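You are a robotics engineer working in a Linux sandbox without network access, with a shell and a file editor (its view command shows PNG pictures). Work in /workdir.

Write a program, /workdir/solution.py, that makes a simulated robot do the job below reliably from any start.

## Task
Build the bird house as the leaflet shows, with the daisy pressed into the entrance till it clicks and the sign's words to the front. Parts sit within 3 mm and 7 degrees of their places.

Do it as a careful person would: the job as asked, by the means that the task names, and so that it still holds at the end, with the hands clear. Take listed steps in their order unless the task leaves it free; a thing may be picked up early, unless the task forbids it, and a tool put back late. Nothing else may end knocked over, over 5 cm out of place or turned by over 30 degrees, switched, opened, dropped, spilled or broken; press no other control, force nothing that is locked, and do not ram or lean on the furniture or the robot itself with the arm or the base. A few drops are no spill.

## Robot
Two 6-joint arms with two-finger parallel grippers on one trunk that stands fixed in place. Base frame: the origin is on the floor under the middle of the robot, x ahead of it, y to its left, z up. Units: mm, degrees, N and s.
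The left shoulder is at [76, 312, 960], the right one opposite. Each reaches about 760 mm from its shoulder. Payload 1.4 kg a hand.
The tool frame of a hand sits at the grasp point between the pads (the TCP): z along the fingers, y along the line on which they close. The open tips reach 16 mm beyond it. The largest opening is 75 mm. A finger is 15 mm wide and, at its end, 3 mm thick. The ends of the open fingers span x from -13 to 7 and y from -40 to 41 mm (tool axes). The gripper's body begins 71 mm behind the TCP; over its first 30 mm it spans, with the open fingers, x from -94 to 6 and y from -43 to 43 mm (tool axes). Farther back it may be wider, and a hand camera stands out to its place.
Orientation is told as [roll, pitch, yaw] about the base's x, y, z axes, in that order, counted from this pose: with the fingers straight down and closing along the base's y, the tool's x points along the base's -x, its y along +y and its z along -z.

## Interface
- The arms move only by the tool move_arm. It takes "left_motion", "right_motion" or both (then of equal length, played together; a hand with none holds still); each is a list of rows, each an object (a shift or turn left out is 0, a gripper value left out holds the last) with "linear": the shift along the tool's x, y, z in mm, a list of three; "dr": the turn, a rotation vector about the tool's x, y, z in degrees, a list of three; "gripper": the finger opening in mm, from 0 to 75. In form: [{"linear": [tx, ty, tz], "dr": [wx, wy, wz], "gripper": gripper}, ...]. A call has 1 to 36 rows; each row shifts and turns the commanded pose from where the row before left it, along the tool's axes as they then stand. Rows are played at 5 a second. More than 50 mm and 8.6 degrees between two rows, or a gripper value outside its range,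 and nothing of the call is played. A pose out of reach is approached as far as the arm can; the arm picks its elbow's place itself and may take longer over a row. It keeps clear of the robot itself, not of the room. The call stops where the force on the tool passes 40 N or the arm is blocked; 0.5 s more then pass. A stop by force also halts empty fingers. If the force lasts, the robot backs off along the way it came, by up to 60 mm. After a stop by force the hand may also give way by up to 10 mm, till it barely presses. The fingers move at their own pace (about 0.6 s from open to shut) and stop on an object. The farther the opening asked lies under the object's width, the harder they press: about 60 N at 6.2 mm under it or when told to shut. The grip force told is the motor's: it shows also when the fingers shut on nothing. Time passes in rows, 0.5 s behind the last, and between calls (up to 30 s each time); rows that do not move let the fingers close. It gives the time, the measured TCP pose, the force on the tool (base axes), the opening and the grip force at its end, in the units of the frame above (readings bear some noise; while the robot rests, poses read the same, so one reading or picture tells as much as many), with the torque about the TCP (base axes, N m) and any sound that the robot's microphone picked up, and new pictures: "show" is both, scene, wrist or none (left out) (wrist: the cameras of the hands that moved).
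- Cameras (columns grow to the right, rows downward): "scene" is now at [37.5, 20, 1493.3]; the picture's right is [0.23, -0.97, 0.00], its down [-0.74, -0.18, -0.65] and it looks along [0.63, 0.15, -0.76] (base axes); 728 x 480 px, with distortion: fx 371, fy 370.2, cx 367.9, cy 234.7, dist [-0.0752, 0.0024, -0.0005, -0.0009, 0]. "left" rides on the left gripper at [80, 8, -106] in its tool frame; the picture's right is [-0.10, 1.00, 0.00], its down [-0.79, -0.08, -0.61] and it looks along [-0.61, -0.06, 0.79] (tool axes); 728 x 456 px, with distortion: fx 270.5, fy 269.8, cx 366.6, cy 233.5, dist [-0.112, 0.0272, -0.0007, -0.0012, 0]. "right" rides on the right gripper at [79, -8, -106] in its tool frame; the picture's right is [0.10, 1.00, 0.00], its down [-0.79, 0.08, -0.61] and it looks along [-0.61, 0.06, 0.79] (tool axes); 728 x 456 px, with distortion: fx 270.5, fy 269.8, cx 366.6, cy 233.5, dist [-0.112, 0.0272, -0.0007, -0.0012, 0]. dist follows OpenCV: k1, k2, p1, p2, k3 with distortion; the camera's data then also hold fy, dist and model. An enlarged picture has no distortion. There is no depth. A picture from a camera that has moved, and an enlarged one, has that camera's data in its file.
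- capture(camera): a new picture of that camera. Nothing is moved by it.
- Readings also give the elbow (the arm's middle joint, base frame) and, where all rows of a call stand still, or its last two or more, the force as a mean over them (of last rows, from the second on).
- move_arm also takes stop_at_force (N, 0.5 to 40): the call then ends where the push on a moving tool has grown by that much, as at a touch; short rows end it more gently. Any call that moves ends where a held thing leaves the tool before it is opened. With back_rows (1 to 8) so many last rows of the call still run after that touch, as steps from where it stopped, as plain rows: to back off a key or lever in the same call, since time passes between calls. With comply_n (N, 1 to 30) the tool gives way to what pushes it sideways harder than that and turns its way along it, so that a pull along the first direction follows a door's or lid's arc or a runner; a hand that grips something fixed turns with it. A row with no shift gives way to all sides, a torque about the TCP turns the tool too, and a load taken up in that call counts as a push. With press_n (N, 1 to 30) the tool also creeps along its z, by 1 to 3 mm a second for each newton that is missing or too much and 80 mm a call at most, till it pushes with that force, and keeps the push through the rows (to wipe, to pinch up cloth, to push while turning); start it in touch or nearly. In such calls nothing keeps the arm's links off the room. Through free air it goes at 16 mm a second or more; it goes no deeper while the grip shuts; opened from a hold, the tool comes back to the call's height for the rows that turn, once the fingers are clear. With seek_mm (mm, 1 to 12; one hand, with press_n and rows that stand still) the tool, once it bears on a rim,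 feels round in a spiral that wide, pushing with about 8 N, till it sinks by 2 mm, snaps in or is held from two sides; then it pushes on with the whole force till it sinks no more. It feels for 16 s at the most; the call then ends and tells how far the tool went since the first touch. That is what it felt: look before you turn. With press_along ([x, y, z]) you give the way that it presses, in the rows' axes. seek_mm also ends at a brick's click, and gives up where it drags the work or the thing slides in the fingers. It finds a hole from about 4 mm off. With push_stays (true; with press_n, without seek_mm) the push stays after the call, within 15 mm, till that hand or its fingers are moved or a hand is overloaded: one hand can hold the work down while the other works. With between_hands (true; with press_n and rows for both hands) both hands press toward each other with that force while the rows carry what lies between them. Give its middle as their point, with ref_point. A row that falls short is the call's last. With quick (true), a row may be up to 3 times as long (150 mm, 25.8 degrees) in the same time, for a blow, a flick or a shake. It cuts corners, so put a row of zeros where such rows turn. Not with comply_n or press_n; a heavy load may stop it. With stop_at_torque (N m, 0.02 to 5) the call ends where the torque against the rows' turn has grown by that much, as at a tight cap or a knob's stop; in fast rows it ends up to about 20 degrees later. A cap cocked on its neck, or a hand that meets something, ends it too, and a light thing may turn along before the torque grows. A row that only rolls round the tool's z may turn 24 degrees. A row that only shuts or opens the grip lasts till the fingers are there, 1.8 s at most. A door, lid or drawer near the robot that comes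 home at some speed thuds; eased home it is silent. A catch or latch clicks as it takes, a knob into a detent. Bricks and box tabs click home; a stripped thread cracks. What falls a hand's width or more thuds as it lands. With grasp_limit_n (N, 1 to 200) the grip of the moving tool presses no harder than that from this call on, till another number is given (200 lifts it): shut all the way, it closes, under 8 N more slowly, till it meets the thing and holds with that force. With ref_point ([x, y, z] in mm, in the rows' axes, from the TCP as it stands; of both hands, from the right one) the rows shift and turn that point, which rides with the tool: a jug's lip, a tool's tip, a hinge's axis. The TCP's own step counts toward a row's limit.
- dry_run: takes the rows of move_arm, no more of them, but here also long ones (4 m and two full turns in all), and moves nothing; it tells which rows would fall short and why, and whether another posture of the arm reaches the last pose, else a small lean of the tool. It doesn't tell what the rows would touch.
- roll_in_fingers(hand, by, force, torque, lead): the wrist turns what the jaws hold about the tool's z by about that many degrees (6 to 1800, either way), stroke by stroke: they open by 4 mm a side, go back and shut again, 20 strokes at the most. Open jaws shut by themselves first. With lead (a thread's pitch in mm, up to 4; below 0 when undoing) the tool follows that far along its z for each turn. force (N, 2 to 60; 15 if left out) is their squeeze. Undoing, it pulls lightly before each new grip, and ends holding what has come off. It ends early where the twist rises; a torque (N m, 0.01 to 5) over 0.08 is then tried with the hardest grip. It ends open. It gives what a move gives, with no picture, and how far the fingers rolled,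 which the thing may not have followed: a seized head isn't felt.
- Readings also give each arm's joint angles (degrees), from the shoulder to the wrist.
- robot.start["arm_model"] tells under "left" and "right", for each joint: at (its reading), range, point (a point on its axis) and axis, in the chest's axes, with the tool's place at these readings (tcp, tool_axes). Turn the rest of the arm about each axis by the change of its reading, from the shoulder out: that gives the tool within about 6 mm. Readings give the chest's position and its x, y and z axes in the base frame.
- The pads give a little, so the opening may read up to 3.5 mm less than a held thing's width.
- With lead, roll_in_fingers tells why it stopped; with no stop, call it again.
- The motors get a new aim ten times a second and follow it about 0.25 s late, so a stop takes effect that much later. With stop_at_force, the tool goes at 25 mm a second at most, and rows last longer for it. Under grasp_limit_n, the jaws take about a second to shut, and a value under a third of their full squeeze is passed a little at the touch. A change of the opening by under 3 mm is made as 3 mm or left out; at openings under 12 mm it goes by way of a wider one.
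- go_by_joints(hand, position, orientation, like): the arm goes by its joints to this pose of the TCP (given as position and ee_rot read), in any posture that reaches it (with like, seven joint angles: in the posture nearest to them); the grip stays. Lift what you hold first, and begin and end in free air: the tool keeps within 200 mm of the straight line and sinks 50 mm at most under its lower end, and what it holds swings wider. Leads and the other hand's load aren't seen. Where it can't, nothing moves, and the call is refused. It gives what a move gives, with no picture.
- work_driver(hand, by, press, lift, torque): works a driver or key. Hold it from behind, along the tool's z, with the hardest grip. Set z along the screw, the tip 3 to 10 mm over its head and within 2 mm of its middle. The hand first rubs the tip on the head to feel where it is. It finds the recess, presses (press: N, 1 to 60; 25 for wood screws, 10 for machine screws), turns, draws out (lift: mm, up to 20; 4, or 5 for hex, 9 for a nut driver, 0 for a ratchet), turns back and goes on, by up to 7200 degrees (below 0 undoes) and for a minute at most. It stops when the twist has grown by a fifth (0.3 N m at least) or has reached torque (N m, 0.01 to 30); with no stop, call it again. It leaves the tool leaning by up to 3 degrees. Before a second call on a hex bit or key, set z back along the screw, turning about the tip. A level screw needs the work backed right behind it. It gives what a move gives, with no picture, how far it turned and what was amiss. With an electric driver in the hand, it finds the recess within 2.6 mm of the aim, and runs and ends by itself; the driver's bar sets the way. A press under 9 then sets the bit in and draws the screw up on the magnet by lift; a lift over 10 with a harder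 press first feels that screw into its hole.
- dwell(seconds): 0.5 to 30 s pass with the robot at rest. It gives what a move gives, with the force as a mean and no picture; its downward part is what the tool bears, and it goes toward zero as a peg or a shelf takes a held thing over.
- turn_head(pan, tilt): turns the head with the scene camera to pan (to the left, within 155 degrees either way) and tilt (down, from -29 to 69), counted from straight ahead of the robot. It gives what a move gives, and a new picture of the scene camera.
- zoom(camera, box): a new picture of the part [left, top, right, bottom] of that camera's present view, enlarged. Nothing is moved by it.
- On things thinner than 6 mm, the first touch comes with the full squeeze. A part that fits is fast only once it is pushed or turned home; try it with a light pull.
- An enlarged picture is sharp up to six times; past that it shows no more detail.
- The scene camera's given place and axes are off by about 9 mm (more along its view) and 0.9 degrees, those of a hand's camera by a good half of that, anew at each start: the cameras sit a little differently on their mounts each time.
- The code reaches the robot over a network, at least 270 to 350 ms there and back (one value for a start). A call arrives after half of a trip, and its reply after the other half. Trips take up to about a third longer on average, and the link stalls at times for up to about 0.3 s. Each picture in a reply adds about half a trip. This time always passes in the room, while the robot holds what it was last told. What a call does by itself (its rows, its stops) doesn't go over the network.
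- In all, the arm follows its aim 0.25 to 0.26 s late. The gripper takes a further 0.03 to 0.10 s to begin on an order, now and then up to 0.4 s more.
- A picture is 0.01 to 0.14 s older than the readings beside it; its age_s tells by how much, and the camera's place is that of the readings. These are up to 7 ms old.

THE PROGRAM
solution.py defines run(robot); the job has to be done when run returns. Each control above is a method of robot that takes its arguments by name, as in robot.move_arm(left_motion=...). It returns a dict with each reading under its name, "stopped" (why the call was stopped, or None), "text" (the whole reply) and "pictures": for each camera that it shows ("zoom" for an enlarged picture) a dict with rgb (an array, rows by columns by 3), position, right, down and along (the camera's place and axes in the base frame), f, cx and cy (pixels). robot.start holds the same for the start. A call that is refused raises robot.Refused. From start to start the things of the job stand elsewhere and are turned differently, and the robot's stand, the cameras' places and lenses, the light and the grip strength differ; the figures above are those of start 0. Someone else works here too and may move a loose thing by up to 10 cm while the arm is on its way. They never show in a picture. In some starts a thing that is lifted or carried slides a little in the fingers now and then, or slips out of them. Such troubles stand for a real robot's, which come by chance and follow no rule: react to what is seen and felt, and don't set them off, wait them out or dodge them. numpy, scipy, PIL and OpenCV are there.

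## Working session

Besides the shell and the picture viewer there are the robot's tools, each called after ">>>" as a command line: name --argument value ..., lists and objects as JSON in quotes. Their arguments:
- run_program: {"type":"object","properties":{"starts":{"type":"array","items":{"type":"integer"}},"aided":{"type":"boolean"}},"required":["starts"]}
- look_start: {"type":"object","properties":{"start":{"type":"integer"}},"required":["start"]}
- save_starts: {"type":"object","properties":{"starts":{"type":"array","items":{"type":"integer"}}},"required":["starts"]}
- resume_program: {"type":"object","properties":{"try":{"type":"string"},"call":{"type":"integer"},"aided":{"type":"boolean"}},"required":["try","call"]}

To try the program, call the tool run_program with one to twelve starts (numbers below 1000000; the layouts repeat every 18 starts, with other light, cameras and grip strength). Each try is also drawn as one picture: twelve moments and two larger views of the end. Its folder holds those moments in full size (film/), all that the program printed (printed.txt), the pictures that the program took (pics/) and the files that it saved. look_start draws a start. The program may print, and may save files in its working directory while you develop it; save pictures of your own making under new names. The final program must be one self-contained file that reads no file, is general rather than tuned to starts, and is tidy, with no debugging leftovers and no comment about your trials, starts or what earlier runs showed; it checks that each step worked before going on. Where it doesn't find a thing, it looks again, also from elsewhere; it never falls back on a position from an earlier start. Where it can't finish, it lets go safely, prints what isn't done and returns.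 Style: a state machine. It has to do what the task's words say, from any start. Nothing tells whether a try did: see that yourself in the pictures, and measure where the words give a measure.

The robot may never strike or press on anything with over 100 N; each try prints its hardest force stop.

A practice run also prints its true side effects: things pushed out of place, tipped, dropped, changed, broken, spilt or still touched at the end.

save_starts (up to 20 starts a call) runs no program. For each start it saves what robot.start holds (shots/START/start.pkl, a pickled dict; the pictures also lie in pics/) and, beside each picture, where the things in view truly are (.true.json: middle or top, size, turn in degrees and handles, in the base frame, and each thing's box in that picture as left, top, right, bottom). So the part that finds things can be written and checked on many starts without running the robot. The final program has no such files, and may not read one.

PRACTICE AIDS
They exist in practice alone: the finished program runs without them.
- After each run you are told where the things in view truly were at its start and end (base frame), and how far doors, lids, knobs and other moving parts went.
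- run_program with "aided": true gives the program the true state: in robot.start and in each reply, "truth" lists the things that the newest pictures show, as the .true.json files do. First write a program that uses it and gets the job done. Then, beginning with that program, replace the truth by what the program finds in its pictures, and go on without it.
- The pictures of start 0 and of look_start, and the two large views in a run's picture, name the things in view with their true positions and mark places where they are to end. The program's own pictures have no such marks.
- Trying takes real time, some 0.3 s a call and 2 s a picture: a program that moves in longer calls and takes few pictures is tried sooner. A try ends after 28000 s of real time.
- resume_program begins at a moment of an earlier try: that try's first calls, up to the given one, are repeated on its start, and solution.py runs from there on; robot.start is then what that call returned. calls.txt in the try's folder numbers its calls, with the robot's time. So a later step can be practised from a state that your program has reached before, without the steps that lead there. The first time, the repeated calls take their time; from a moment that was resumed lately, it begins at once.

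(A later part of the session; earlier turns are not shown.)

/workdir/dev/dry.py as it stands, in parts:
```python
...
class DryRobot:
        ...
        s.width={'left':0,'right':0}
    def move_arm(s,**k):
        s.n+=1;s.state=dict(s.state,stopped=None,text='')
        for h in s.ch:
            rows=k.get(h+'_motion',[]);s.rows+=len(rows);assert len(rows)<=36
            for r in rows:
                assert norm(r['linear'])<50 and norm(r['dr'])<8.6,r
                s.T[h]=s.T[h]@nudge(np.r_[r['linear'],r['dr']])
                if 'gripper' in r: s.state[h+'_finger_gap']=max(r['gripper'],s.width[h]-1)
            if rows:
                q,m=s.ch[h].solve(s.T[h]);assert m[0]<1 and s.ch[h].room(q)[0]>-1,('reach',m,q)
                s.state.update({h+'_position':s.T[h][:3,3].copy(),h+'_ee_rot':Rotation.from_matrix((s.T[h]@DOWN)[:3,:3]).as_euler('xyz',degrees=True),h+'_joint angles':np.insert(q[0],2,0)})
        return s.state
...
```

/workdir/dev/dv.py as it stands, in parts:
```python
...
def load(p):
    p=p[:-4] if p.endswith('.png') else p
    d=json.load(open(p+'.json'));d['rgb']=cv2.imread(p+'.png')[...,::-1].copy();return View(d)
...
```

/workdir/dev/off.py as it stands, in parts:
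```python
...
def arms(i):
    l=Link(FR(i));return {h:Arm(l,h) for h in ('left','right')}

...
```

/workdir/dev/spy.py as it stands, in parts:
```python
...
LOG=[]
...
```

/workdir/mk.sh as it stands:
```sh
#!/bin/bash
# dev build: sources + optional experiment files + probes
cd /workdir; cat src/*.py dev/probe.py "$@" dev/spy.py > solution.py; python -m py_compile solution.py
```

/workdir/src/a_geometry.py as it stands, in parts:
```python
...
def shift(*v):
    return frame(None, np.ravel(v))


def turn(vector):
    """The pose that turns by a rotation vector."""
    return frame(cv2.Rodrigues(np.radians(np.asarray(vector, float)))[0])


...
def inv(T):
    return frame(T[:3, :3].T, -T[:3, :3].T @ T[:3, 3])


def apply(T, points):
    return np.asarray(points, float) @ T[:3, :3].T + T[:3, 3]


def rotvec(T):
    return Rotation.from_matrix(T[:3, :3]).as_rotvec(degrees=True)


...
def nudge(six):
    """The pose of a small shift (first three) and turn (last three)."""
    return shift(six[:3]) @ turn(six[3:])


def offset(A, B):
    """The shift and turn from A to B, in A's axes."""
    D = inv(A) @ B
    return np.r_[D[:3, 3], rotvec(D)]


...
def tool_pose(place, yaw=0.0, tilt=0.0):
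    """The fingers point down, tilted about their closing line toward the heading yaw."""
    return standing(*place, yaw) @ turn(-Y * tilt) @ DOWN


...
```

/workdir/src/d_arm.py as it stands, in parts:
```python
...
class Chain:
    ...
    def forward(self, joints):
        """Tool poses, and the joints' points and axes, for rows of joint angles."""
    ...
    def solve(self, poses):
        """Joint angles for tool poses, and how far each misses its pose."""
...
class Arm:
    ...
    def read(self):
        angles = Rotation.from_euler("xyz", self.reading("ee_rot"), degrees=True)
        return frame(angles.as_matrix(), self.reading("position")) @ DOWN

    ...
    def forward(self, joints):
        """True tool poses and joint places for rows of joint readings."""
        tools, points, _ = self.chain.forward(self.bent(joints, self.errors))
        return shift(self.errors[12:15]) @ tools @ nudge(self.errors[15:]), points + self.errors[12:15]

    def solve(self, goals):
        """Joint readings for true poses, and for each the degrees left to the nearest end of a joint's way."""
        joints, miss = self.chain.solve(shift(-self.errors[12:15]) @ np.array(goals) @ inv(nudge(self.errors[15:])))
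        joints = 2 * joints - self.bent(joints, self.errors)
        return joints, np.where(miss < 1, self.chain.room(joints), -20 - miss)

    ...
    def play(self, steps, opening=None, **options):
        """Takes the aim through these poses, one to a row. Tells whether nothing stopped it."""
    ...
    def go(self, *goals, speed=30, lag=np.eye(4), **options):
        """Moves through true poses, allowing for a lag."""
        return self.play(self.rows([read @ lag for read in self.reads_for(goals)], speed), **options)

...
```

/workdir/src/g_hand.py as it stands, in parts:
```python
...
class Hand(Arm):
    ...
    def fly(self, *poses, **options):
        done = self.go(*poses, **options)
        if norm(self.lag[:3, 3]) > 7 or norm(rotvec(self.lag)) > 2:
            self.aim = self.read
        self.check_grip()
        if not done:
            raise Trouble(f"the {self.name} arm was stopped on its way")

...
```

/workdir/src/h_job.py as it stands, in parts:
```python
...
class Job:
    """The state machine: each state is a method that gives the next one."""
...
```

View /workdir/dev/v.png

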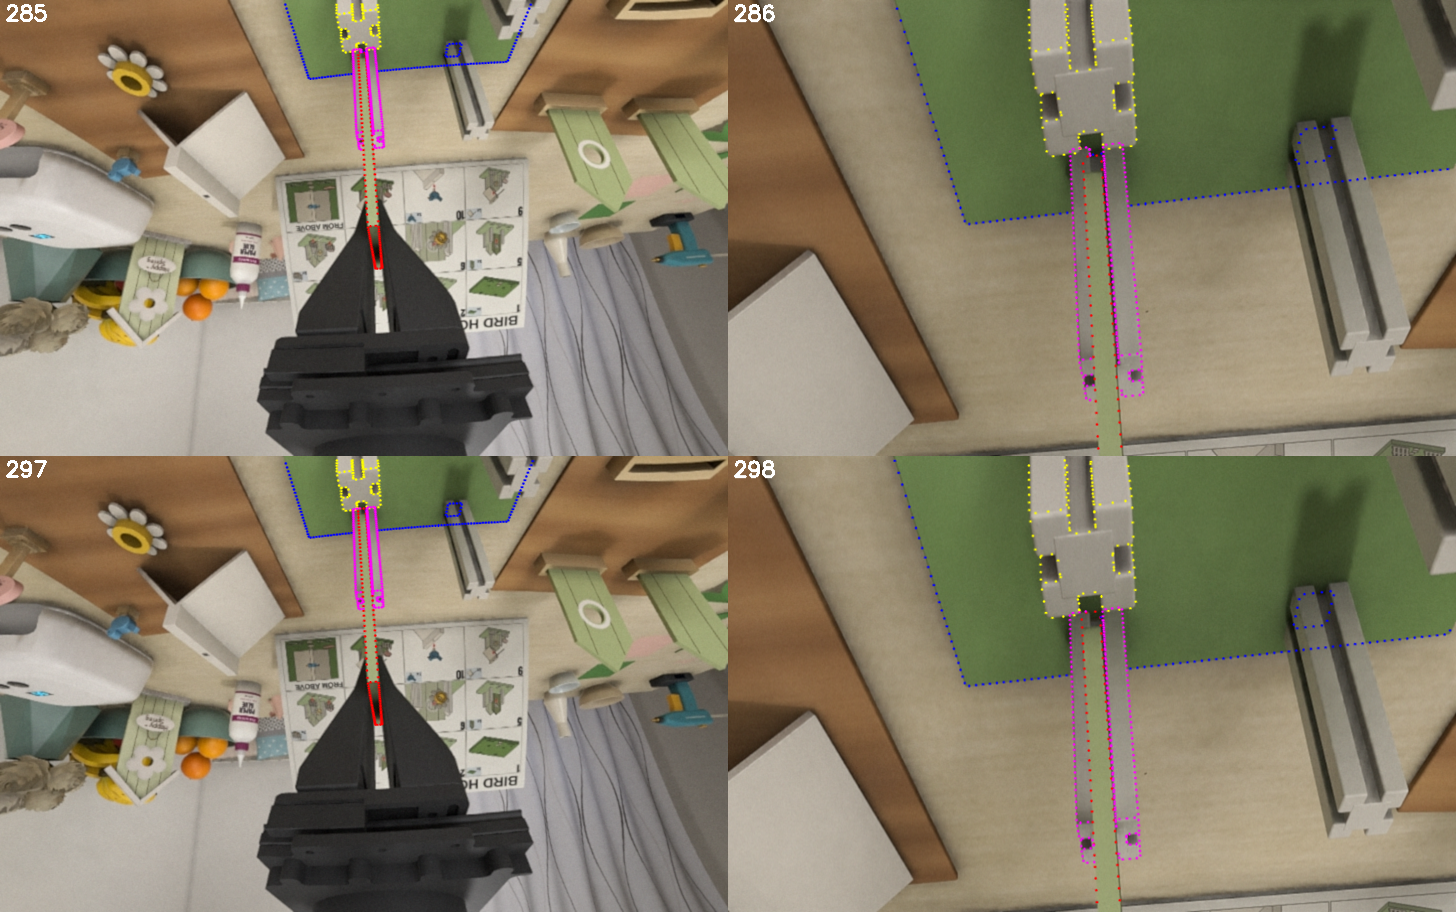

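```bash
cd /workdir && awk '$1>=95 && $1<=185' runs/012_start8/spy.txt | cut -c1-190 | grep -v -E "capture|zoom" | sed 's/stopped=None {}//; s/move_arm//; s/_motion//; s/gap=.*g=[0-9.]*//'; awk '$1>=108 && $1<=185' runs/012_start8/vision.txt | awk '{printf "%s %s %s ", $1,$2,$3; sub(/.*at=/,""); print}' | paste - - | cut -c1-200
```

```text
98  {'left': 35} t=172.6 p=[533.5, 103.3, 896.6] r=[2.8, -21.5, -73.3] f=[-4.3, 1.4, -0.3]  
100  {'left': 6} t=175.3 p=[539.0, 91.3, 868.7] r=[2.1, -21.1, -73.4] f=[-6.6, 2.6, -1.2]  
101  {'left': 5} t=177.2 p=[540.9, 84.5, 853.8] r=[2.1, -21.2, -73.5] f=[-0.4, 1.3, 0.0]  
102  {'left': 1} t=178.2 p=[540.3, 84.1, 851.2] r=[1.9, -20.8, -73.0] f=[-2.7, -0.4, -0.9]  
103  {'left': 1} t=179.3 p=[541.0, 84.2, 851.1] r=[1.9, -20.8, -73.0] f=[-5.2, 1.9, -1.2]  
104  {'left': 1} t=180.5 p=[541.3, 84.2, 851.1] r=[1.9, -20.6, -73.0] f=[-2.8, 0.9, 0.7]  
105  {'left': 36, 'stop_at_force': 20} t=189.0 p=[474.2, 84.3, 852.6] r=[0.1, -23.7, -16.7] f=[6.5, -2.3, 0.7]  
106  {'left': 36, 'stop_at_force': 20} t=197.0 p=[457.2, 32.9, 851.3] r=[-3.4, -20.8, 53.8] f=[-0.6, 0.0, 2.2]  
107  {'left': 5, 'stop_at_force': 20} t=198.9 p=[460.2, 27.3, 850.9] r=[-3.1, -20.3, 61.7] f=[-2.1, 2.3, 0.3]  
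109  {'left': 6} t=201.7 p=[462.9, 22.0, 851.2] r=[-3.0, -20.2, 67.1] f=[0.6, 0.7, 2.7]  
111  {'left': 6} t=204.4 p=[462.7, 23.5, 851.8] r=[-3.3, -20.5, 62.3] f=[3.3, -3.4, 0.7]  
112  {'left': 1} t=205.5 p=[462.4, 24.0, 852.0] r=[-3.1, -20.6, 62.3] f=[-1.1, 0.4, -1.1]  
113  {'left': 1} t=206.6 p=[462.5, 23.4, 852.4] r=[-2.9, -20.6, 62.3] f=[-1.9, 1.7, -0.9]  
114  {'left': 1} t=208.1 p=[463.8, 23.0, 853.4] r=[-3.0, -21.0, 62.3] f=[-1.1, 1.9, 0.2]  
115  {'left': 8} t=210.6 p=[461.9, 17.7, 898.3] r=[-3.2, -21.5, 62.2] f=[-1.7, 2.6, -0.9]  
116  {'left': 36} t=218.7 p=[250.2, 504.3, 1014.6] r=[3.3, -3.4, 57.5] f=[0.6, 1.2, 1.2]  
117  {'left': 6} t=220.7 p=[177.9, 517.2, 1019.8] r=[1.0, -3.0, 56.5] f=[2.0, 3.8, 1.7]  
118 turn_head {'pan': 0.0, 'tilt': 52} t=222.1 p=[176.6, -531.2, 1021.4] r=[0.0, -0.8, -56.1] f=[0.3, -0.2, -0.2]  
127  {'left': 36} t=241.2 p=[465.4, 129.5, 911.8] r=[0.1, -29.2, -17.7] f=[4.7, -2.0, 0.1]  
128  {'left': 5} t=243.0 p=[442.5, 38.0, 898.4] r=[-0.6, -32.9, -27.8] f=[0.2, -0.1, 0.9]  
130  {'left': 6} t=245.7 p=[452.9, 29.6, 871.3] r=[-0.7, -33.0, -27.8] f=[-1.7, -0.1, 0.7]  
131  {'left': 5} t=247.6 p=[459.7, 25.5, 856.4] r=[-0.7, -33.1, -27.7] f=[-1.1, 1.3, -0.1]  
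132  {'left': 1} t=248.7 p=[462.2, 25.0, 856.4] r=[-1.0, -32.9, -28.0] f=[-1.7, 0.6, 0.2]  
133  {'left': 1} t=249.7 p=[462.3, 24.9, 856.6] r=[-1.0, -33.0, -28.0] f=[0.4, -0.5, -0.3]  
134  {'left': 1} t=250.8 p=[462.0, 24.9, 855.4] r=[-1.0, -33.0, -27.6] f=[0.2, -1.2, 0.8]  
135  {'left': 1} t=252.0 p=[462.1, 24.9, 855.0] r=[-1.1, -33.1, -27.7] f=[0.1, -0.1, 0.9]  
136  {'left': 21, 'stop_at_force': 20} t=257.1 p=[457.7, 5.7, 855.5] r=[-2.7, -32.9, 1.1] f=[-2.3, 2.9, 0.6]  
138  {'left': 6} t=259.9 p=[461.1, 4.7, 856.0] r=[-3.8, -32.7, 7.7] f=[2.6, -1.5, -0.3]  
140  {'left': 5} t=262.5 p=[461.8, 5.1, 856.2] r=[-3.1, -32.4, 3.9] f=[-0.6, 0.5, -0.7]  
141  {'left': 1} t=263.5 p=[461.5, 4.6, 856.3] r=[-2.9, -32.4, 3.3] f=[-0.7, 0.9, 0.2]  
142  {'left': 1} t=264.8 p=[458.9, 6.5, 855.0] r=[-2.3, -31.8, 2.9] f=[-0.9, -0.3, -0.5]  
143  {'left': 8} t=267.2 p=[446.1, 10.8, 893.9] r=[-1.6, -30.7, 1.9] f=[-0.2, 0.4, -0.9]  
144  {'left': 36} t=275.3 p=[270.4, 502.3, 999.8] r=[3.6, -7.4, 46.1] f=[0.9, 0.0, 0.9]  
145  {'left': 8} t=277.8 p=[177.0, 517.3, 1021.1] r=[1.0, -3.1, 56.6] f=[-0.8, -1.2, -2.1]  
146 turn_head {'pan': 0.0, 'tilt': 52} t=279.1 p=[176.6, -531.1, 1021.5] r=[0.1, -0.8, -56.1] f=[-0.2, 0.0, -0.2]  
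155  {'left': 26} t=295.8 p=[422.9, 315.4, 898.6] r=[-0.5, -33.3, 6.2] f=[1.9, -0.5, -0.9]  
157  {'left': 6} t=298.5 p=[434.3, 317.4, 871.3] r=[0.5, -33.3, 5.5] f=[-1.3, -0.9, 1.4]  
158  {'left': 5} t=300.3 p=[443.1, 317.7, 854.3] r=[0.5, -33.2, 5.4] f=[-2.2, -0.3, 0.2]  
159  {'left': 1} t=301.4 p=[445.3, 318.0, 855.6] r=[0.5, -33.6, 5.1] f=[-2.2, -0.2, -0.6]  
160  {'left': 1} t=302.6 p=[445.3, 317.6, 855.7] r=[0.5, -33.6, 5.1] f=[-0.3, -0.8, -0.6]  
161  {'left': 6} t=304.7 p=[444.9, 318.1, 886.7] r=[0.5, -33.0, 5.1] f=[0.0, -0.9, 0.4]  
162  {'left': 22} t=310.0 p=[543.3, 7.3, 913.8] r=[-2.3, -32.8, 3.0] f=[-0.1, 0.8, -0.5]  
165  {'left': 5} t=313.1 p=[543.6, 6.0, 880.6] r=[-2.7, -32.8, 3.1] f=[3.2, -1.7, 0.4]  
166  {'left': 4} t=314.8 p=[544.4, 7.1, 873.8] r=[-2.7, -32.9, 3.2] f=[1.6, -1.5, 0.5]  
169  {'left': 6} t=318.0 p=[544.6, 7.9, 868.5] r=[-2.9, -33.1, 3.4] f=[3.2, -2.6, 1.8]  
172  {'left': 6} t=321.4 p=[545.6, 9.0, 871.4] r=[-3.9, -33.4, 4.0] f=[6.9, -5.7, 0.5]  
175  {'left': 4} t=324.2 p=[544.9, 7.3, 865.6] r=[-3.9, -33.7, 3.9] f=[4.3, -2.3, 0.6]  
176  {'left': 4, 'stop_at_force': 18} t=325.9 p=[544.6, 6.8, 858.1] r=[-4.0, -34.0, 3.9] f=[7.1, -5.7, 1.7]  
177  {'left': 1} t=326.9 p=[544.4, 7.1, 856.9] r=[-4.0, -33.9, 3.9] f=[-5.5, 3.9, 0.7]  
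178  {'left': 4} t=328.6 p=[544.4, 6.8, 859.4] r=[-4.0, -33.9, 3.9] f=[-1.2, 0.9, 0.1]  
179  {'left': 1} t=329.9 p=[544.9, 6.5, 859.7] r=[-4.0, -34.0, 3.9] f=[-0.3, -0.4, -0.6]  
180  {'left': 8} t=332.6 p=[523.3, 6.3, 898.5] r=[-4.2, -34.3, 3.9] f=[6.4, -4.8, 0.6]  
183  {'left': 36} t=342.0 p=[268.2, 512.8, 1007.3] r=[3.3, -7.7, 46.4] f=[2.8, 1.1, 1.3]  
184  {'left': 7} t=344.2 p=[176.8, 516.4, 1017.6] r=[0.9, -2.9, 56.7] f=[1.5, 1.6, 0.5]  
185 turn_head {'pan': 0.0, 'tilt': 52} t=345.6 p=[176.5, -531.0, 1021.6] r=[0.1, -0.8, -56.1] f=[0.1, 0.9, -0.1]  
108 plate sup=0.95 [510.3  73.9 766.4] yaw=-125.1 up=1.00	110 plate sup=0.94 [510.4  72.7 767.1] yaw=-119.6 up=1.00
119 plate sup=0.99 [512.7  74.  765.9] yaw=-119.2 up=1.00	119 left sup=0.81 [563.2 372.8 756. ] yaw=-85.9 up=1.00
119 right sup=0.81 [ 559.2 -231.4  755.9] yaw=-89.6 up=1.00	120 bird sup=0.22 [ 640.6 -327.8  767.8] yaw=178.5 up=1.00
121 bird sup=0.11 [567.5 152.9 760.7] yaw=135.0 up=1.00	122 bird sup=0.15 [517.4 -36.4 756.6] yaw=-64.5 up=0.00
123 bird sup=0.21 [443.2 102.2 776.5] yaw=149.2 up=1.00	124 bird sup=0.11 [539.9 109.2 772.9] yaw=-70.9 up=-0.00
125 bird sup=0.49 [ 716.4 -351.   760.6] yaw=-159.9 up=1.00	126 bird sup=0.28 [804.7 125.9 762.5] yaw=32.8 up=1.00
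129 post sup=0.81 [474.3  45.8 765.6] yaw=-29.7 up=1.00	137 plate sup=0.96 [493.7  68.6 766. ] yaw=-95.7 up=1.00
139 plate sup=0.96 [492.3  69.  766.6] yaw=-89.4 up=1.00	147 plate sup=0.98 [493.3  69.9 766. ] yaw=-89.6 up=1.00
147 left sup=0.80 [563.2 372.8 756. ] yaw=-85.9 up=1.00	147 right sup=0.82 [ 559.2 -231.4  755.9] yaw=-89.6 up=1.00
148 bird sup=0.23 [ 640.8 -327.8  767.8] yaw=179.3 up=1.00	149 bird sup=0.13 [504.2  47.8 777.2] yaw=-174.6 up=1.00
150 bird sup=0.37 [504.  -37.1 761.5] yaw=0.4 up=1.00	151 bird sup=0.17 [571.2 -24.9 772.7] yaw=51.2 up=-0.00
152 bird sup=0.10 [503.1 172.3 761.7] yaw=-3.0 up=1.00	153 bird sup=0.50 [ 716.6 -351.1  760.5] yaw=-159.6 up=1.00
154 bird sup=0.27 [804.7 125.9 762.5] yaw=32.9 up=1.00	156 post sup=0.82 [452.5 333.  765.5] yaw=3.9 up=1.00
164 post sup=0.84 [555.8  28.9 825. ] yaw=0.5 up=1.00	164 plate sup=0.95 [494.7  68.8 767.3] yaw=-89.5 up=1.00
168 post sup=0.88 [556.1  28.9 783.3] yaw=0.4 up=1.00	168 plate sup=0.98 [493.3  70.2 766.6] yaw=-89.5 up=1.00
171 post sup=0.88 [556.6  29.4 778. ] yaw=0.5 up=1.00	171 plate sup=0.96 [493.7  70.8 766.6] yaw=-89.4 up=1.00
174 post sup=0.86 [558.1  29.2 780.7] yaw=0.6 up=1.00	174 plate sup=0.95 [493.9  70.8 766.9] yaw=-89.4 up=1.00
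182 plate sup=0.94 [493.3  68.5 767.6] yaw=-89.6 up=1.00	182 post sup=0.82 [557.8  26.9 768.4] yaw=0.5 up=1.00
```

```bash
cd /workdir && awk '$1>=300' runs/012_start8/vision.txt | grep -v -E "bird|left|right" | awk '{n=$1; s=$0; sub(/.*at=/,"",s); sub(/ up=.*/,"",s); gsub(/ +/," ",s); sup=$0; sub(/.*sup=/,"",sup); sub(/ n=.*/,"",sup); if(n!=p) printf "\n%s", n; p=n; printf " |%s %s %s", substr($2,1,2), sup, s}' | cut -c1-200; python dev/show.py 012_start8 494 495
```

```text
306 |si 0.87 [543.3 306.2 755.8] yaw=-86.6
313 |si 0.88 [514.9 29.1 912.3] yaw=-0.0 |pl 0.96 [494.6 70.6 766.5] yaw=-89.4 |po 0.78 [474.4 28.6 766.5] yaw=178.6 |po 0.93 [559.4 29.4 767. ] yaw=0.5
317 |si 0.89 [512.7 28.8 867.7] yaw=0.2 |pl 0.96 [493.9 70.1 766.2] yaw=-89.5 |po 0.78 [473.7 28.2 766.4] yaw=178.1 |po 0.92 [558.6 29. 766.9] yaw=1.1
320 |si 0.79 [515.2 29.8 869. ] yaw=1.1 |pl 0.97 [494.5 70.5 766.5] yaw=-89.4 |po 0.82 [474.5 28.4 766.6] yaw=178.4 |po 0.93 [559.4 29.4 767.1] yaw=1.4
323 |si 0.86 [515.2 28.3 871.2] yaw=1.0 |pl 0.97 [493.7 69.5 766.2] yaw=-89.5 |po 0.81 [473.5 27.4 766.5] yaw=178.3 |po 0.92 [558.4 28.4 766.8] yaw=1.3
329 |si 0.76 [517.4 29.1 869.5] yaw=0.9 |pl 0.97 [493.6 69.4 766.3] yaw=-89.6 |po 0.77 [473.5 27.4 766.6] yaw=178.4 |po 0.92 [558.5 28.1 766.8] yaw=1.0
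332 |si 0.87 [517.5 27.7 871.7] yaw=0.9 |pl 0.95 [493.7 69.1 766.2] yaw=-89.6 |po 0.78 [473.5 27.1 766.5] yaw=178.2 |po 0.92 [558.5 27.7 766.5] yaw=1.2
335 |si 0.85 [515.5 27.9 870.2] yaw=0.4 |pl 0.96 [493.7 70.7 765.9] yaw=-89.6 |po 0.81 [473.6 28.6 766.2] yaw=178.2 |po 0.86 [558.5 29.4 766.1] yaw=1.3
338 |si 0.87 [515.4 29.3 864.4] yaw=0.6 |pl 0.96 [494.2 70.5 766.2] yaw=-89.5 |po 0.80 [474.2 28.2 766.4] yaw=178.1 |po 0.94 [559.1 29.3 766.4] yaw=1.2
345 |si 0.88 [516.3 28.9 867.9] yaw=0.7 |pl 0.97 [494.3 70.5 766.3] yaw=-89.5 |po 0.77 [474.3 28.5 766.5] yaw=179.6 |po 0.92 [559. 29.1 766.5] yaw=1.5
348 |si 0.85 [515. 29. 869.3] yaw=0.7 |pl 0.97 [493.6 70.2 766.3] yaw=-89.6 |po 0.76 [473.6 28.3 766.4] yaw=179.6 |po 0.91 [558.3 28.6 766.4] yaw=0.8
356 |si 0.87 [518. 28.3 869.8] yaw=0.4 |pl 0.97 [493.4 69.3 766.4] yaw=-89.7 |po 0.78 [473.3 27.6 766.7] yaw=-178.7 |po 0.93 [558.2 28. 766.4] yaw=0.5
359 |si 0.78 [515.7 29. 869.2] yaw=0.2 |pl 0.95 [494.3 68.7 767.4] yaw=-89.7 |po 0.81 [474.1 27.1 767.7] yaw=-178.8 |po 0.94 [559.1 27.4 767.7] yaw=0.5
362 |si 0.87 [516.5 26.7 870.1] yaw=0.2 |pl 0.96 [492.7 68.8 766.9] yaw=-89.7 |po 0.81 [472.6 27.3 767.2] yaw=-178.6 |po 0.90 [557.6 27.6 766.9] yaw=0.9
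368 |si 0.86 [515.1 28.1 868.3] yaw=0.2 |pl 0.96 [493.8 70.2 766.5] yaw=-89.6 |po 0.80 [473.7 28.4 766.6] yaw=-178.9 |po 0.89 [558.7 28.9 766.3] yaw=1.0
371 |si 0.90 [517. 28.5 870. ] yaw=0.3 |pl 0.96 [494.3 70.6 766.7] yaw=-89.6 |po 0.79 [474.3 28.8 766.8] yaw=-178.7 |po 0.85 [559.2 29.5 766.4] yaw=1.0
374 |si 0.87 [517.8 29.1 869.4] yaw=0.3 |pl 0.97 [494.3 70.6 766.9] yaw=-89.7 |po 0.85 [474.2 28.8 767. ] yaw=-178.9 |po 0.90 [559. 29.2 766.5] yaw=0.7
379 |si 0.82 [513.5 30.5 868.2] yaw=0.3 |pl 0.97 [494.7 70.8 767.4] yaw=-89.5 |po 0.77 [474.7 29. 767.4] yaw=-178.1 |po 0.94 [559.4 29.3 767.1] yaw=0.3
382 |si 0.82 [514.4 28.9 868.8] yaw=0.1 |pl 0.98 [493.8 69.8 767. ] yaw=-89.8 |po 0.79 [473.4 28. 767. ] yaw=-178.8 |po 0.94 [558.2 27.9 766.4] yaw=0.1
385 |si 0.85 [517.2 28.3 870.6] yaw=0.1 |pl 0.98 [493.9 70.1 767. ] yaw=-89.8 |po 0.79 [473.6 28.3 767.1] yaw=-178.8 |po 0.92 [558.4 28.3 766.4] yaw=0.2
388 |si 0.87 [515.2 27.8 872.1] yaw=-0.0 |pl 0.98 [493.8 70.1 767.1] yaw=-89.8 |po 0.77 [473.4 28.2 767.1] yaw=-178.9 |po 0.83 [558.3 28.2 766.2] yaw=0.3
391 |si 0.89 [512.6 29.1 867.9] yaw=-0.0 |pl 0.96 [494.2 70.8 767.1] yaw=-89.7 |po 0.80 [473.8 28.8 767. ] yaw=-178.6 |po 0.90 [558.8 29.1 766.3] yaw=0.4
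398 |si 0.90 [517.5 27.2 868.9] yaw=-0.0 |pl 0.98 [494.6 71.3 767.4] yaw=-89.7 |po 0.81 [474.2 29.4 767. ] yaw=-179.7 |po 0.93 [559.2 29.6 766.5] yaw=0.3
401 |si 0.84 [516.7 30.2 871.1] yaw=0.1 |pl 0.98 [494.3 71.1 767.1] yaw=-89.8 |po 0.78 [473.7 29. 766.8] yaw=-179.8 |po 0.93 [558.7 29.3 766. ] yaw=0.1
408 |si 0.84 [517. 30.3 869.4] yaw=0.2 |pl 0.97 [493.5 69.7 767.4] yaw=-89.9 |po 0.66 [472.9 27.5 766.9] yaw=-178.6 |po 0.92 [558. 27.5 766.3] yaw=-1.1
411 |si 0.87 [513.1 29.3 866.3] yaw=-0.1 |pl 0.96 [493.7 70. 767.8] yaw=-89.9 |po 0.75 [473. 28. 767.4] yaw=-178.0 |po 0.94 [558. 27.7 766.6] yaw=-2.2
414 |si 0.87 [513.2 28.4 865.9] yaw=0.3 |pl 0.95 [493.5 70. 767.8] yaw=-89.9 |po 0.82 [472.8 28. 767.6] yaw=-178.0 |po 0.91 [557.8 27.7 766.5] yaw=-2.2
417 |si 0.87 [514.6 26.8 870.2] yaw=-0.0 |pl 0.98 [494. 70. 767.7] yaw=-89.9 |po 0.72 [473.3 28.1 767.8] yaw=-177.9 |po 0.94 [558.3 27.8 766.3] yaw=-2.4
420 |si 0.87 [515.4 28.1 868.9] yaw=0.1 |pl 0.98 [493.9 69.8 768.4] yaw=-90.0 |po 0.48 [473.3 28.1 768.7] yaw=-177.4 |po 0.91 [558.2 27.5 767.3] yaw=-2.4
429 |pl 0.97 [492.9 67.9 767.1] yaw=-89.7 |si 0.88 [515. 25.8 768. ] yaw=0.4
433 |pl 0.98 [493.4 69.9 766. ] yaw=-89.6
434 |en 0.93 [656.6 313.6 755.7] yaw=-86.1
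443 |si 0.82 [533.8 436.4 755.6] yaw=93.3
453 |si 0.87 [514.1 111.5 909.2] yaw=0.5 |pl 0.97 [493.3 70.9 765.8] yaw=-89.9 |po 0.80 [473.9 112.8 765.9] yaw=-0.1 |po 0.92 [557.3 113.2 765.4] yaw=0.9
457 |si 0.89 [513.1 112.5 871.7] yaw=0.5 |pl 0.98 [494.6 70.6 766. ] yaw=-89.5 |po 0.78 [474.8 112.4 765.8] yaw=0.4 |po 0.92 [558.3 113.2 765.5] yaw=1.1
460 |si 0.83 [517.3 112.3 868.9] yaw=0.4 |pl 0.97 [494.9 70.9 765.9] yaw=-89.5 |po 0.79 [475. 113. 765.6] yaw=0.6 |po 0.91 [558.6 113.5 765.4] yaw=1.0
463 |si 0.85 [515.6 112.2 870.5] yaw=0.4 |pl 0.98 [495.5 70.5 766.6] yaw=-89.5 |po 0.80 [475.6 112.5 766.1] yaw=0.3 |po 0.91 [559.2 113. 766. ] yaw=0.7
472 |pl 0.97 [492.9 67.9 766.6] yaw=-89.7 |si 0.86 [514.4 110. 767.1] yaw=0.9
476 |pl 0.98 [493.4 69.9 766. ] yaw=-89.6
477 |pl 0.87 [646.9 443.1 756.3] yaw=-86.1
486 |pl 0.83 [648.5 442.9 756.2] yaw=94.2
495 |pl 0.95 [554.9 72. 907.9] yaw=89.9 |pl 0.00 [493.4 69.9 766. ] yaw=-89.6
```

View /workdir/dev/v.png

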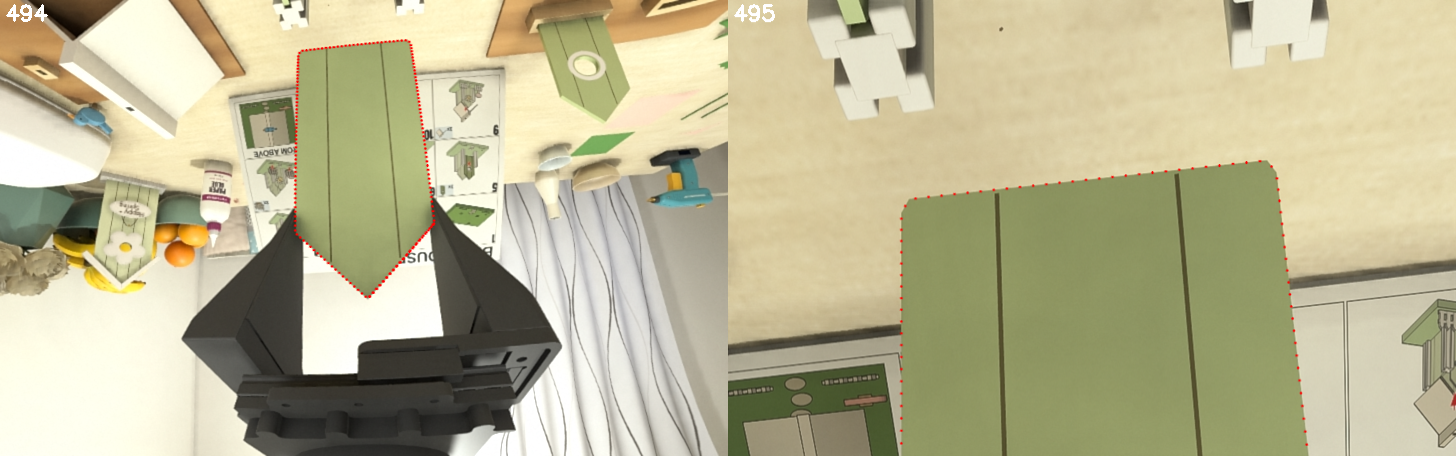

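```bash
cd /workdir && cat > dev/ex6.py <<'E'

def run(robot):
    job=Job(robot);h=job.hands[0];c=h.chain
    h.parked
    h.fly(tool_pose((330,300,1050),0,20));h.go(tool_pose((470,40,1000),0,30))
    q0=c.solve(h.aim)[0][0]
    def to(*qs):
        h.play([c.forward(np.array([q]))[0][0] for q in qs])
        r=h.link.latest
        LOG.append((tag,np.array(qs),h.joints,h.read,h.aim,h.force))
    for j in range(6):
        e=np.eye(6)[j];tag=('ramp',j)
        to(q0-2*e,q0-1*e,q0)
        for k in list(range(1,7))+list(range(5,-9,-1)): to(q0+e*0.15*k)
    rng=np.random.default_rng(0)
    for n in range(10):
        tag=('diag',n);d=np.array([1,-1,-1,1,1,1])*np.array([1.5,1.5,1.5,2,2,2])
        to(q0+d+rng.normal(size=6)*.5,q0+d*1.3,q0+d*.6,q0+d*.3,q0+d*.1,q0)
    for n in range(10):
        tag=('slow',n)
        to(q0+d+rng.normal(size=6)*.5,q0+d*1.3,*[q0+d*s for s in np.linspace(1,0,14)])
    for n in range(10):
        tag=('shake',n)
        to(q0+d*.3+rng.normal(size=6)*.5,*[q0+d*s for s in (.6,-.5,.4,-.3,.25,-.2,.15,-.1,.05,0)])
    for n in range(5):
        tag=('rest',n);to(q0,q0,q0)
E
./mk.sh dev/ex6.py
```

```text
(no output)
```

>>> run_program --starts '[8]'

```text
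start 8: the program ran to its end; ended at 242 s after 163 calls; force stops 0; side effects: none; picture: runs/013_start8/film.png
truly, at the start (base frame, mm): lawn plate middle [533.0, 44.0, 758.0], turned 106.0 degrees; corner post middle [436.0, 457.0, 812.0], turned -86.0 degrees; corner post middle [440.0, 387.0, 812.0], turned -86.0 degrees; corner post middle [445.0, 317.0, 812.0], turned -86.0 degrees; corner post middle [449.0, 247.0, 812.0], turned -86.0 degrees; side wall middle [528.0, 423.0, 806.0], turned -86.0 degrees; side wall middle [536.0, 293.0, 806.0], turned -86.0 degrees; plain gable middle [638.0, 429.0, 833.0], turned -86.0 degrees; entrance gable middle [646.0, 300.0, 833.0], turned -86.0 degrees; pitched roof middle [625.0, -200.0, 802.0], turned -90.0 degrees; picket fence middle [435.0, -160.0, 782.0], turned -90.0 degrees; picket fence middle [435.0, -260.0, 782.0], turned -90.0 degrees; garden sign middle [515.0, -340.0, 800.0], turned -90.0 degrees; wooden bird middle [702.0, -363.0, 772.0], turned -160.0 degrees; daisy ring middle [505.0, -170.0, 768.0], turned -90.0 degrees; art brush middle [390.0, -540.0, 755.0], turned -90.0 degrees
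truly, at the end (base frame, mm): lawn plate middle [533.0, 44.0, 758.0], turned 106.0 degrees; corner post middle [436.0, 457.0, 812.0], turned -86.0 degrees; corner post middle [440.0, 387.0, 812.0], turned -86.0 degrees; corner post middle [445.0, 317.0, 812.0], turned -86.0 degrees; corner post middle [449.0, 247.0, 812.0], turned -86.0 degrees; side wall middle [528.0, 423.0, 806.0], turned -86.0 degrees; side wall middle [536.0, 293.0, 806.0], turned -86.0 degrees; plain gable middle [638.0, 429.0, 833.0], turned -86.0 degrees; entrance gable middle [646.0, 300.0, 833.0], turned -86.0 degrees; pitched roof middle [625.0, -200.0, 802.0], turned -90.0 degrees; picket fence middle [435.0, -160.0, 782.0], turned -90.0 degrees; picket fence middle [435.0, -260.0, 782.0], turned -90.0 degrees; garden sign middle [515.0, -340.0, 800.0], turned -90.0 degrees; wooden bird middle [702.0, -363.0, 772.0], turned -160.0 degrees; daisy ring middle [505.0, -170.0, 768.0], turned -90.0 degrees; art brush middle [390.0, -540.0, 755.0], turned -90.0 degrees
cpu 1.235049165 calls 163 t 242.2
```

```bash
cd /workdir && python - <<'E'
exec(open('dev/dv.py').read())
L=pickle.load(open('runs/013_start8/log.pkl','rb'))
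q0=L[0][1][-1];print(q0)
for j in range(6):
    es=[e for e in L if e[0]==('ramp',j)]
    print(j,'cmd ',np.array([e[1][-1][j]-q0[j] for e in es]))
    print(j,'read',np.array([e[2][j]-q0[j] for e in es]))
for t in ('diag','slow','shake','rest'):
    es=[e for e in L if e[0][0]==t]
    J=np.array([e[2]-q0 for e in es]);P=np.array([apply(e[3],[50,0,87]) for e in es])
    print(t,'joint mean',J.mean(0),'sd',J.std(0),'tip sd',P.std(0),'tcp sd',np.array([e[3][:3,3] for e in es]).std(0))
    print(J[:5])
E
```

```text
[ 35.45  34.85  55.99  63.96 106.85  31.66]
0 cmd  [ 0.    0.15  0.3   0.45  0.6   0.75  0.9   0.75  0.6   0.45  0.3   0.15  0.   -0.15 -0.3  -0.45 -0.6  -0.75 -0.9  -1.05 -1.2 ]
0 read [-0.15  0.05  0.15  0.35  0.45  0.55  0.65  0.75  0.55  0.35  0.25  0.25  0.05 -0.15 -0.35 -0.45 -0.55 -0.75 -0.85 -1.05 -1.25]
1 cmd  [ 0.    0.15  0.3   0.45  0.6   0.75  0.9   0.75  0.6   0.45  0.3   0.15  0.   -0.15 -0.3  -0.45 -0.6  -0.75 -0.9  -1.05 -1.2 ]
1 read [-0.45 -0.35  0.25  0.25  0.35  0.85  0.85  0.85  0.95  0.75  0.25  0.35  0.35  0.05  0.05  0.05 -0.55 -0.55 -0.55 -1.05 -0.95]
2 cmd  [ 0.    0.15  0.3   0.45  0.6   0.75  0.9   0.75  0.6   0.45  0.3   0.15  0.   -0.15 -0.3  -0.45 -0.6  -0.75 -0.9  -1.05 -1.2 ]
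2 read [-0.29  0.31  0.31  0.71  0.71  0.81  1.21  1.11 -0.19  0.01  0.01 -0.69 -0.59 -0.09 -0.69 -0.79 -1.39 -0.69 -1.19 -1.59 -1.59]
3 cmd  [ 0.    0.15  0.3   0.45  0.6   0.75  0.9   0.75  0.6   0.45  0.3   0.15  0.   -0.15 -0.3  -0.45 -0.6  -0.75 -0.9  -1.05 -1.2 ]
3 read [-0.26 -0.16 -0.06 -0.06 -0.16  0.34  0.34  0.34  0.34  0.64  0.94  0.84 -0.26 -0.16 -0.16 -0.36 -0.16 -0.16 -1.06 -0.96 -0.66]
4 cmd  [ 0.    0.15  0.3   0.45  0.6   0.75  0.9   0.75  0.6   0.45  0.3   0.15  0.   -0.15 -0.3  -0.45 -0.6  -0.75 -0.9  -1.05 -1.2 ]
4 read [-0.05 -0.05 -0.05 -0.05  0.75  0.65  0.65  0.65  0.65  0.65  0.35  0.35  0.35 -0.35 -0.35 -0.35 -0.35 -0.55 -0.85 -0.85 -1.05]
5 cmd  [ 0.    0.15  0.3   0.45  0.6   0.75  0.9   0.75  0.6   0.45  0.3   0.15  0.   -0.15 -0.3  -0.45 -0.6  -0.75 -0.9  -1.05 -1.2 ]
5 read [-0.16 -0.16 -0.16  0.24  0.24  0.54  0.84  0.74  0.74  0.74  0.24  0.24  0.24  0.24 -0.16 -0.16 -0.56 -0.56 -0.56 -0.56 -0.96]
diag joint mean [ 0.23 -0.35 -0.19  0.22  0.13  0.21] sd [0.04 0.28 0.43 0.34 0.11 0.11] tip sd [0.67 0.34 0.97] tcp sd [0.58 0.24 0.97]
[[ 0.15 -0.35  0.01  0.04 -0.05  0.14]
 [ 0.25 -0.35 -0.39  0.24  0.05  0.24]
 [ 0.15 -0.15 -0.09  0.04  0.15  0.04]
 [ 0.25  0.25 -1.09  1.04  0.25  0.44]
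 [ 0.25 -0.15 -0.49  0.44  0.05  0.14]]
slow joint mean [ 0.24  0.14 -1.36  0.82  0.22 -0.01] sd [0.07 0.44 0.92 0.52 0.13 0.11] tip sd [1.08 0.87 1.27] tcp sd [0.94 0.91 1.26]
[[ 0.15 -0.25 -0.19  0.34  0.15 -0.06]
 [ 0.15 -0.45  0.01 -0.06  0.05  0.04]
 [ 0.15 -0.35 -0.39  0.14  0.05 -0.06]
 [ 0.25 -0.05 -1.19  0.84  0.45  0.14]
 [ 0.25 -0.05 -1.29  0.74  0.45  0.14]]
shake joint mean [ 0.2   0.9  -2.6   1.55  0.2  -0.18] sd [0.08 0.16 0.43 0.36 0.08 0.15] tip sd [0.66 0.55 1.22] tcp sd [0.56 0.53 1.22]
[[ 0.15  1.05 -2.79  1.74  0.15 -0.36]
 [ 0.25  1.05 -2.49  1.24  0.15 -0.16]
 [ 0.05  1.05 -2.89  1.64  0.15 -0.16]
 [ 0.15  0.75 -2.19  1.24  0.35 -0.46]
 [ 0.15  0.75 -2.19  1.14  0.05 -0.16]]
rest joint mean [ 0.35  1.09 -3.29  2.14  0.25 -0.06] sd [0.   0.05 0.   0.   0.   0.  ] tip sd [0. 0. 0.] tcp sd [0. 0. 0.]
[[ 0.35  1.05 -3.29  2.14  0.25 -0.06]
 [ 0.35  1.05 -3.29  2.14  0.25 -0.06]
 [ 0.35  1.05 -3.29  2.14  0.25 -0.06]
 [ 0.35  1.15 -3.29  2.14  0.25 -0.06]
 [ 0.35  1.15 -3.29  2.14  0.25 -0.06]]
```

```bash
cd /workdir && python - <<'E'
exec(open('dev/dv.py').read())
L=pickle.load(open('runs/013_start8/log.pkl','rb'))
for n,e in enumerate(L):
    if n%9==0 or n>=124 or 42<=n<63: print(n,e[0],(e[3][:3,3]-e[4][:3,3]),rotvec(inv(e[4])@e[3]),e[5])
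E
```

```text
0 ('ramp', 0) [0.8 1.3 1.3] [-0.05  0.   -0.26] [-3.3  2.3 -1.3]
9 ('ramp', 0) [ 0.46 -0.39  0.1 ] [0.17 0.1  0.13] [ 2.1 -2.   0.4]
18 ('ramp', 0) [-0.13 -0.27  0.4 ] [-0.   0.1  0. ] [ 0.1 -1.2 -0.3]
27 ('ramp', 1) [0.34 0.83 3.31] [ 0.15 -0.03 -0.08] [ 4.7 -3.3  2.3]
36 ('ramp', 1) [ 0.97  0.71 -1.25] [-0.28  0.27  0.04] [ 1.6 -1.8  0.8]
42 ('ramp', 2) [0.6 1.3 2.1] [ 0.05 -0.1  -0.09] [ 3.9 -3.8  1.9]
43 ('ramp', 2) [-0.52  0.13  0.02] [0.02 0.08 0.04] [ 1.8 -1.   1.3]
44 ('ramp', 2) [0.66 1.56 0.34] [-0.05  0.06 -0.09] [ 0.4 -1.3  0.9]
45 ('ramp', 2) [ 0.44  0.79 -0.04] [ 0.08  0.03 -0.04] [ 2.1 -1.3  1.4]
46 ('ramp', 2) [-0.18  0.52  0.58] [0.1  0.01 0.  ] [ 0.8 -0.2 -0.1]
47 ('ramp', 2) [-0.29 -0.46  0.2 ] [ 0.12 -0.01  0.05] [-4.3  3.3 -2.8]
48 ('ramp', 2) [-0.21 -0.13 -0.39] [0.1  0.07 0.  ] [-2.8  3.3 -3. ]
49 ('ramp', 2) [-0.59  0.94 -0.8 ] [0.02 0.19 0.05] [-0.8  0.7 -0.5]
50 ('ramp', 2) [0.22 0.42 3.98] [ 0.15 -0.09 -0.09] [ 2.9 -1.8  1. ]
51 ('ramp', 2) [-0.06  0.49  2.06] [ 0.08  0.03 -0.04] [-0.9  2.6 -1.8]
52 ('ramp', 2) [-0.44  0.86  1.34] [0.   0.16 0.  ] [-1.3  0.7  0. ]
53 ('ramp', 2) [-0.02 -0.47  2.72] [ 0.12 -0.02  0.04] [ 6.4 -4.4  3.1]
54 ('ramp', 2) [-0.1  0.9  0.8] [-0.05  0.3   0.09] [0.2 0.1 0.1]
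55 ('ramp', 2) [-1.07  0.57  0.58] [-0.03  0.12  0.13] [-6.7  4.9 -3.7]
56 ('ramp', 2) [0.55 1.33 2.25] [ 0.05  0.04 -0.09] [ 3.4 -3.2  1.4]
57 ('ramp', 2) [-0.62  1.2   0.93] [-0.08  0.27  0.04] [-0.9  1.1 -0.4]
58 ('ramp', 2) [-0.19  0.26  2.1 ] [0.05 0.09 0.09] [ 5.8 -4.1  3.1]
59 ('ramp', 2) [ 0.94  1.32 -0.52] [-0.03  0.11 -0.04] [-6.   4.  -3.2]
60 ('ramp', 2) [0.37 1.59 0.95] [-0.06  0.13 -0.08] [-7.   4.  -3.4]
61 ('ramp', 2) [0.01 0.85 1.72] [0.02 0.05 0.05] [-1.3  1.3 -0.9]
62 ('ramp', 2) [-0.36  1.1   0.89] [-0.11  0.18  0.01] [-1.8  1.1 -0.9]
63 ('ramp', 3) [ 0.5 -0.3  0.5] [ 0.2 -0.2  0. ] [ 2.3 -1.4  1.3]
72 ('ramp', 3) [-0.11  1.04  1.33] [-0.02  0.03 -0.04] [ 4.9 -3.4  2.7]
81 ('ramp', 3) [-0.67 -0.28 -0.4 ] [0.05 0.03 0.09] [-5.9  5.3 -4.2]
90 ('ramp', 4) [-0.36 -0.23 -1.09] [ 0.17  0.07 -0.  ] [ 0.2 -0.5 -0.3]
99 ('ramp', 4) [-0.11  0.41  0.18] [-0.03 -0.13  0.09] [0.6 0.  0.9]
108 ('ramp', 5) [-0.9   0.04  1.6 ] [0.2  0.1  0.28] [-0.5  0.8 -0.9]
117 ('ramp', 5) [-0.7 -0.3  0.8] [ 0.15  0.1  -0.26] [-0.4 -0.1 -0.7]
124 ('ramp', 5) [-0.91 -1.11  2.1 ] [ 0.25  0.1  -0.44] [-1.5  1.9 -0.9]
125 ('ramp', 5) [-0.71 -1.12  2.  ] [ 0.3   0.09 -0.16] [-1.6  1.3 -1.1]
126 ('diag', 0) [-1.2 -0.9  2.3] [ 0.25 -0.2  -0.09] [-5.9  4.2 -3.8]
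127 ('diag', 1) [-1.1 -1.4  4.5] [ 0.4  -0.4  -0.17] [ 0.5 -1.1  1.2]
128 ('diag', 2) [-0.3 -1.1  2.4] [ 0.1 -0.3  0. ] [-0.7 -0.6  1.2]
129 ('diag', 3) [-1.1 -1.1  3.2] [-0.1   0.   -0.17] [ 1.3 -1.3  1.6]
130 ('diag', 4) [-0.9 -0.9  3.3] [ 0.1 -0.2  0. ] [ 1.  -1.8  0.8]
131 ('diag', 5) [-1.3 -1.5  3.8] [ 0.3 -0.4  0. ] [-3.8  3.8 -2. ]
132 ('diag', 6) [-2.5 -0.8  3.4] [ 0.3 -0.2  0. ] [-1.1  1.4  1. ]
133 ('diag', 7) [-0.8 -1.   5.2] [ 0.2  -0.6  -0.17] [-0.6  0.4  1. ]
134 ('diag', 8) [-1.  -1.   5.2] [ 0.1  -0.5  -0.17] [ 0.   0.  -0.7]
135 ('diag', 9) [-1.9 -0.7  4. ] [ 0.2  -0.6  -0.34] [ 0.3 -0.7  1.2]
136 ('slow', 0) [-1.5 -0.6  2.8] [ 0.1  -0.2   0.17] [-3.2  2.  -1.5]
137 ('slow', 1) [-0.6 -0.9  3.6] [ 0.3 -0.4  0. ] [ 0.6 -1.3  0.1]
138 ('slow', 2) [-0.4 -0.8  4.7] [ 0.3 -0.5  0. ] [ 0.3 -0.6  1.1]
139 ('slow', 3) [-0.3 -0.7  5.7] [-0.15 -0.5  -0.09] [-2.3  1.1 -1. ]
140 ('slow', 4) [ 0.5 -1.6  6.8] [ 0.1  -0.8  -0.17] [ 0.6 -0.4  0.4]
141 ('slow', 5) [ 0.1 -1.8  6. ] [ 0.2 -0.5  0. ] [1.1 0.  1.9]
142 ('slow', 6) [-0.4 -2.8  5.7] [ 0.2  -0.3   0.35] [-6.6  3.9 -3.4]
143 ('slow', 7) [ 0.5 -2.   5.7] [ 0.05 -0.4   0.26] [-0.7  0.4 -0.6]
144 ('slow', 8) [ 0.7 -3.   5.6] [ 0.1  -0.3   0.35] [-6.3  4.6 -4. ]
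145 ('slow', 9) [ 2.2 -3.   7.1] [ 0.2  -0.5   0.17] [ 4.2 -4.1  2.2]
146 ('shake', 0) [ 1.2 -2.   5.2] [ 0.05 -0.2   0.43] [-1.1 -0.3 -0.2]
147 ('shake', 1) [ 1.9 -3.3  4.1] [ 0.15 -0.2   0.26] [ 1.1  0.1 -1. ]
148 ('shake', 2) [ 2.4 -1.7  5.5] [ 0.   -0.3   0.17] [-3.7  2.7 -1.1]
149 ('shake', 3) [ 1.5 -1.8  4.5] [ 0.   -0.3   0.52] [-1.1  1.2 -0.4]
150 ('shake', 4) [ 1.6 -2.   4.6] [ 0.1  -0.3   0.17] [ 5.5 -4.3  3.4]
151 ('shake', 5) [ 0.7 -2.6  3.1] [ 0.   -0.2   0.35] [0.6 0.3 0.1]
152 ('shake', 6) [ 1.  -2.2  7.2] [ 0.05 -0.4   0.26] [ 0.4 -0.4  0.4]
153 ('shake', 7) [ 0.9 -2.2  5.5] [ 0.05 -0.1   0.43] [ 3.  -2.6  2.4]
154 ('shake', 8) [ 1.5 -1.6  7.1] [ 0.05 -0.4  -0.09] [ 3.2 -2.7  3.4]
155 ('shake', 9) [ 0.4 -3.   6. ] [-0.   -0.1   0.35] [-6.3  5.3 -4.8]
156 ('rest', 0) [ 0.8 -2.8  6.6] [-0.05 -0.1   0.26] [-0.5 -0.1 -0.8]
157 ('rest', 1) [ 0.8 -2.8  6.6] [-0.05 -0.1   0.26] [-0.8  0.7 -1. ]
158 ('rest', 2) [ 0.8 -2.8  6.6] [-0.05 -0.1   0.26] [-0.5  0.7  0. ]
159 ('rest', 3) [ 0.8 -2.8  6.6] [-0.05 -0.1   0.26] [-1.5  0.5  0.4]
160 ('rest', 4) [ 0.8 -2.8  6.6] [-0.05 -0.1   0.26] [-1.6 -0.7 -0.1]
```

```bash
cd /workdir && python - <<'E'
exec(open('dev/off.py').read())
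from scipy.linalg import expm
L=pickle.load(open('runs/013_start8/log.pkl','rb'))
c=arms(8)['left'].chain
def screw(d):
    M=np.zeros((4,4));w=np.radians(d[3:]);M[:3,:3]=np.cross(np.eye(3),w);M[:3,3]=d[:3];return expm(M)
H={'mine':nudge,'turnfirst':lambda d:turn(d[3:])@shift(d[:3]),'screw':screw,'round1':lambda d:nudge(np.round(d,1)),'round2':lambda d:nudge(np.round(d,2))}
for name,f in H.items():
    aim=L[0][4];T=aim.copy();out=[]
    for e in L[1:]:
        for P in c.forward(e[1])[0]:
            T=T@f(offset(aim,P));aim=P
        out.append(np.r_[e[3][:3,3]-T[:3,3],rotvec(inv(T)@e[3])])
    out=np.array(out);print(name,out[100:125].mean(0),out[125:135].mean(0),out[135:145].mean(0),out[145:155].mean(0))
E
```

```text
mine [-0.57 -0.21  1.17  0.17  0.07 -0.05] [-1.21 -1.04  3.73  0.18 -0.34 -0.11] [ 0.08 -1.72  5.37  0.14 -0.44  0.1 ] [ 1.31 -2.24  5.28  0.05 -0.25  0.29]
turnfirst [ 0.65 -1.11  0.25  0.17  0.07 -0.05] [ 5.43 -1.71  4.55  0.18 -0.34 -0.11] [14.65 -1.47  9.21  0.14 -0.44  0.1 ] [30.33 -0.82 14.11  0.05 -0.25  0.29]
screw [ 0.04 -0.66  0.71  0.17  0.07 -0.05] [ 2.11 -1.38  4.13  0.18 -0.34 -0.11] [ 7.37 -1.61  7.27  0.14 -0.44  0.1 ] [15.83 -1.54  9.67  0.05 -0.25  0.29]
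round1 [ 0.08  0.07  0.99  0.09 -0.49 -1.49] [-0.47 -0.72  3.07  0.68 -1.13 -1.05] [-1.09 -0.83  2.33  3.41  1.63 -2.3 ] [-0.77 -0.71  0.53  5.25  4.45 -3.24]
round2 [-0.57 -0.14  1.25  0.06  0.03 -0.14] [-1.23 -0.97  3.84  0.07 -0.35 -0.22] [ 0.16 -1.55  5.6   0.08 -0.28 -0.16] [ 1.39 -1.92  5.57  0.09  0.   -0.11]
```

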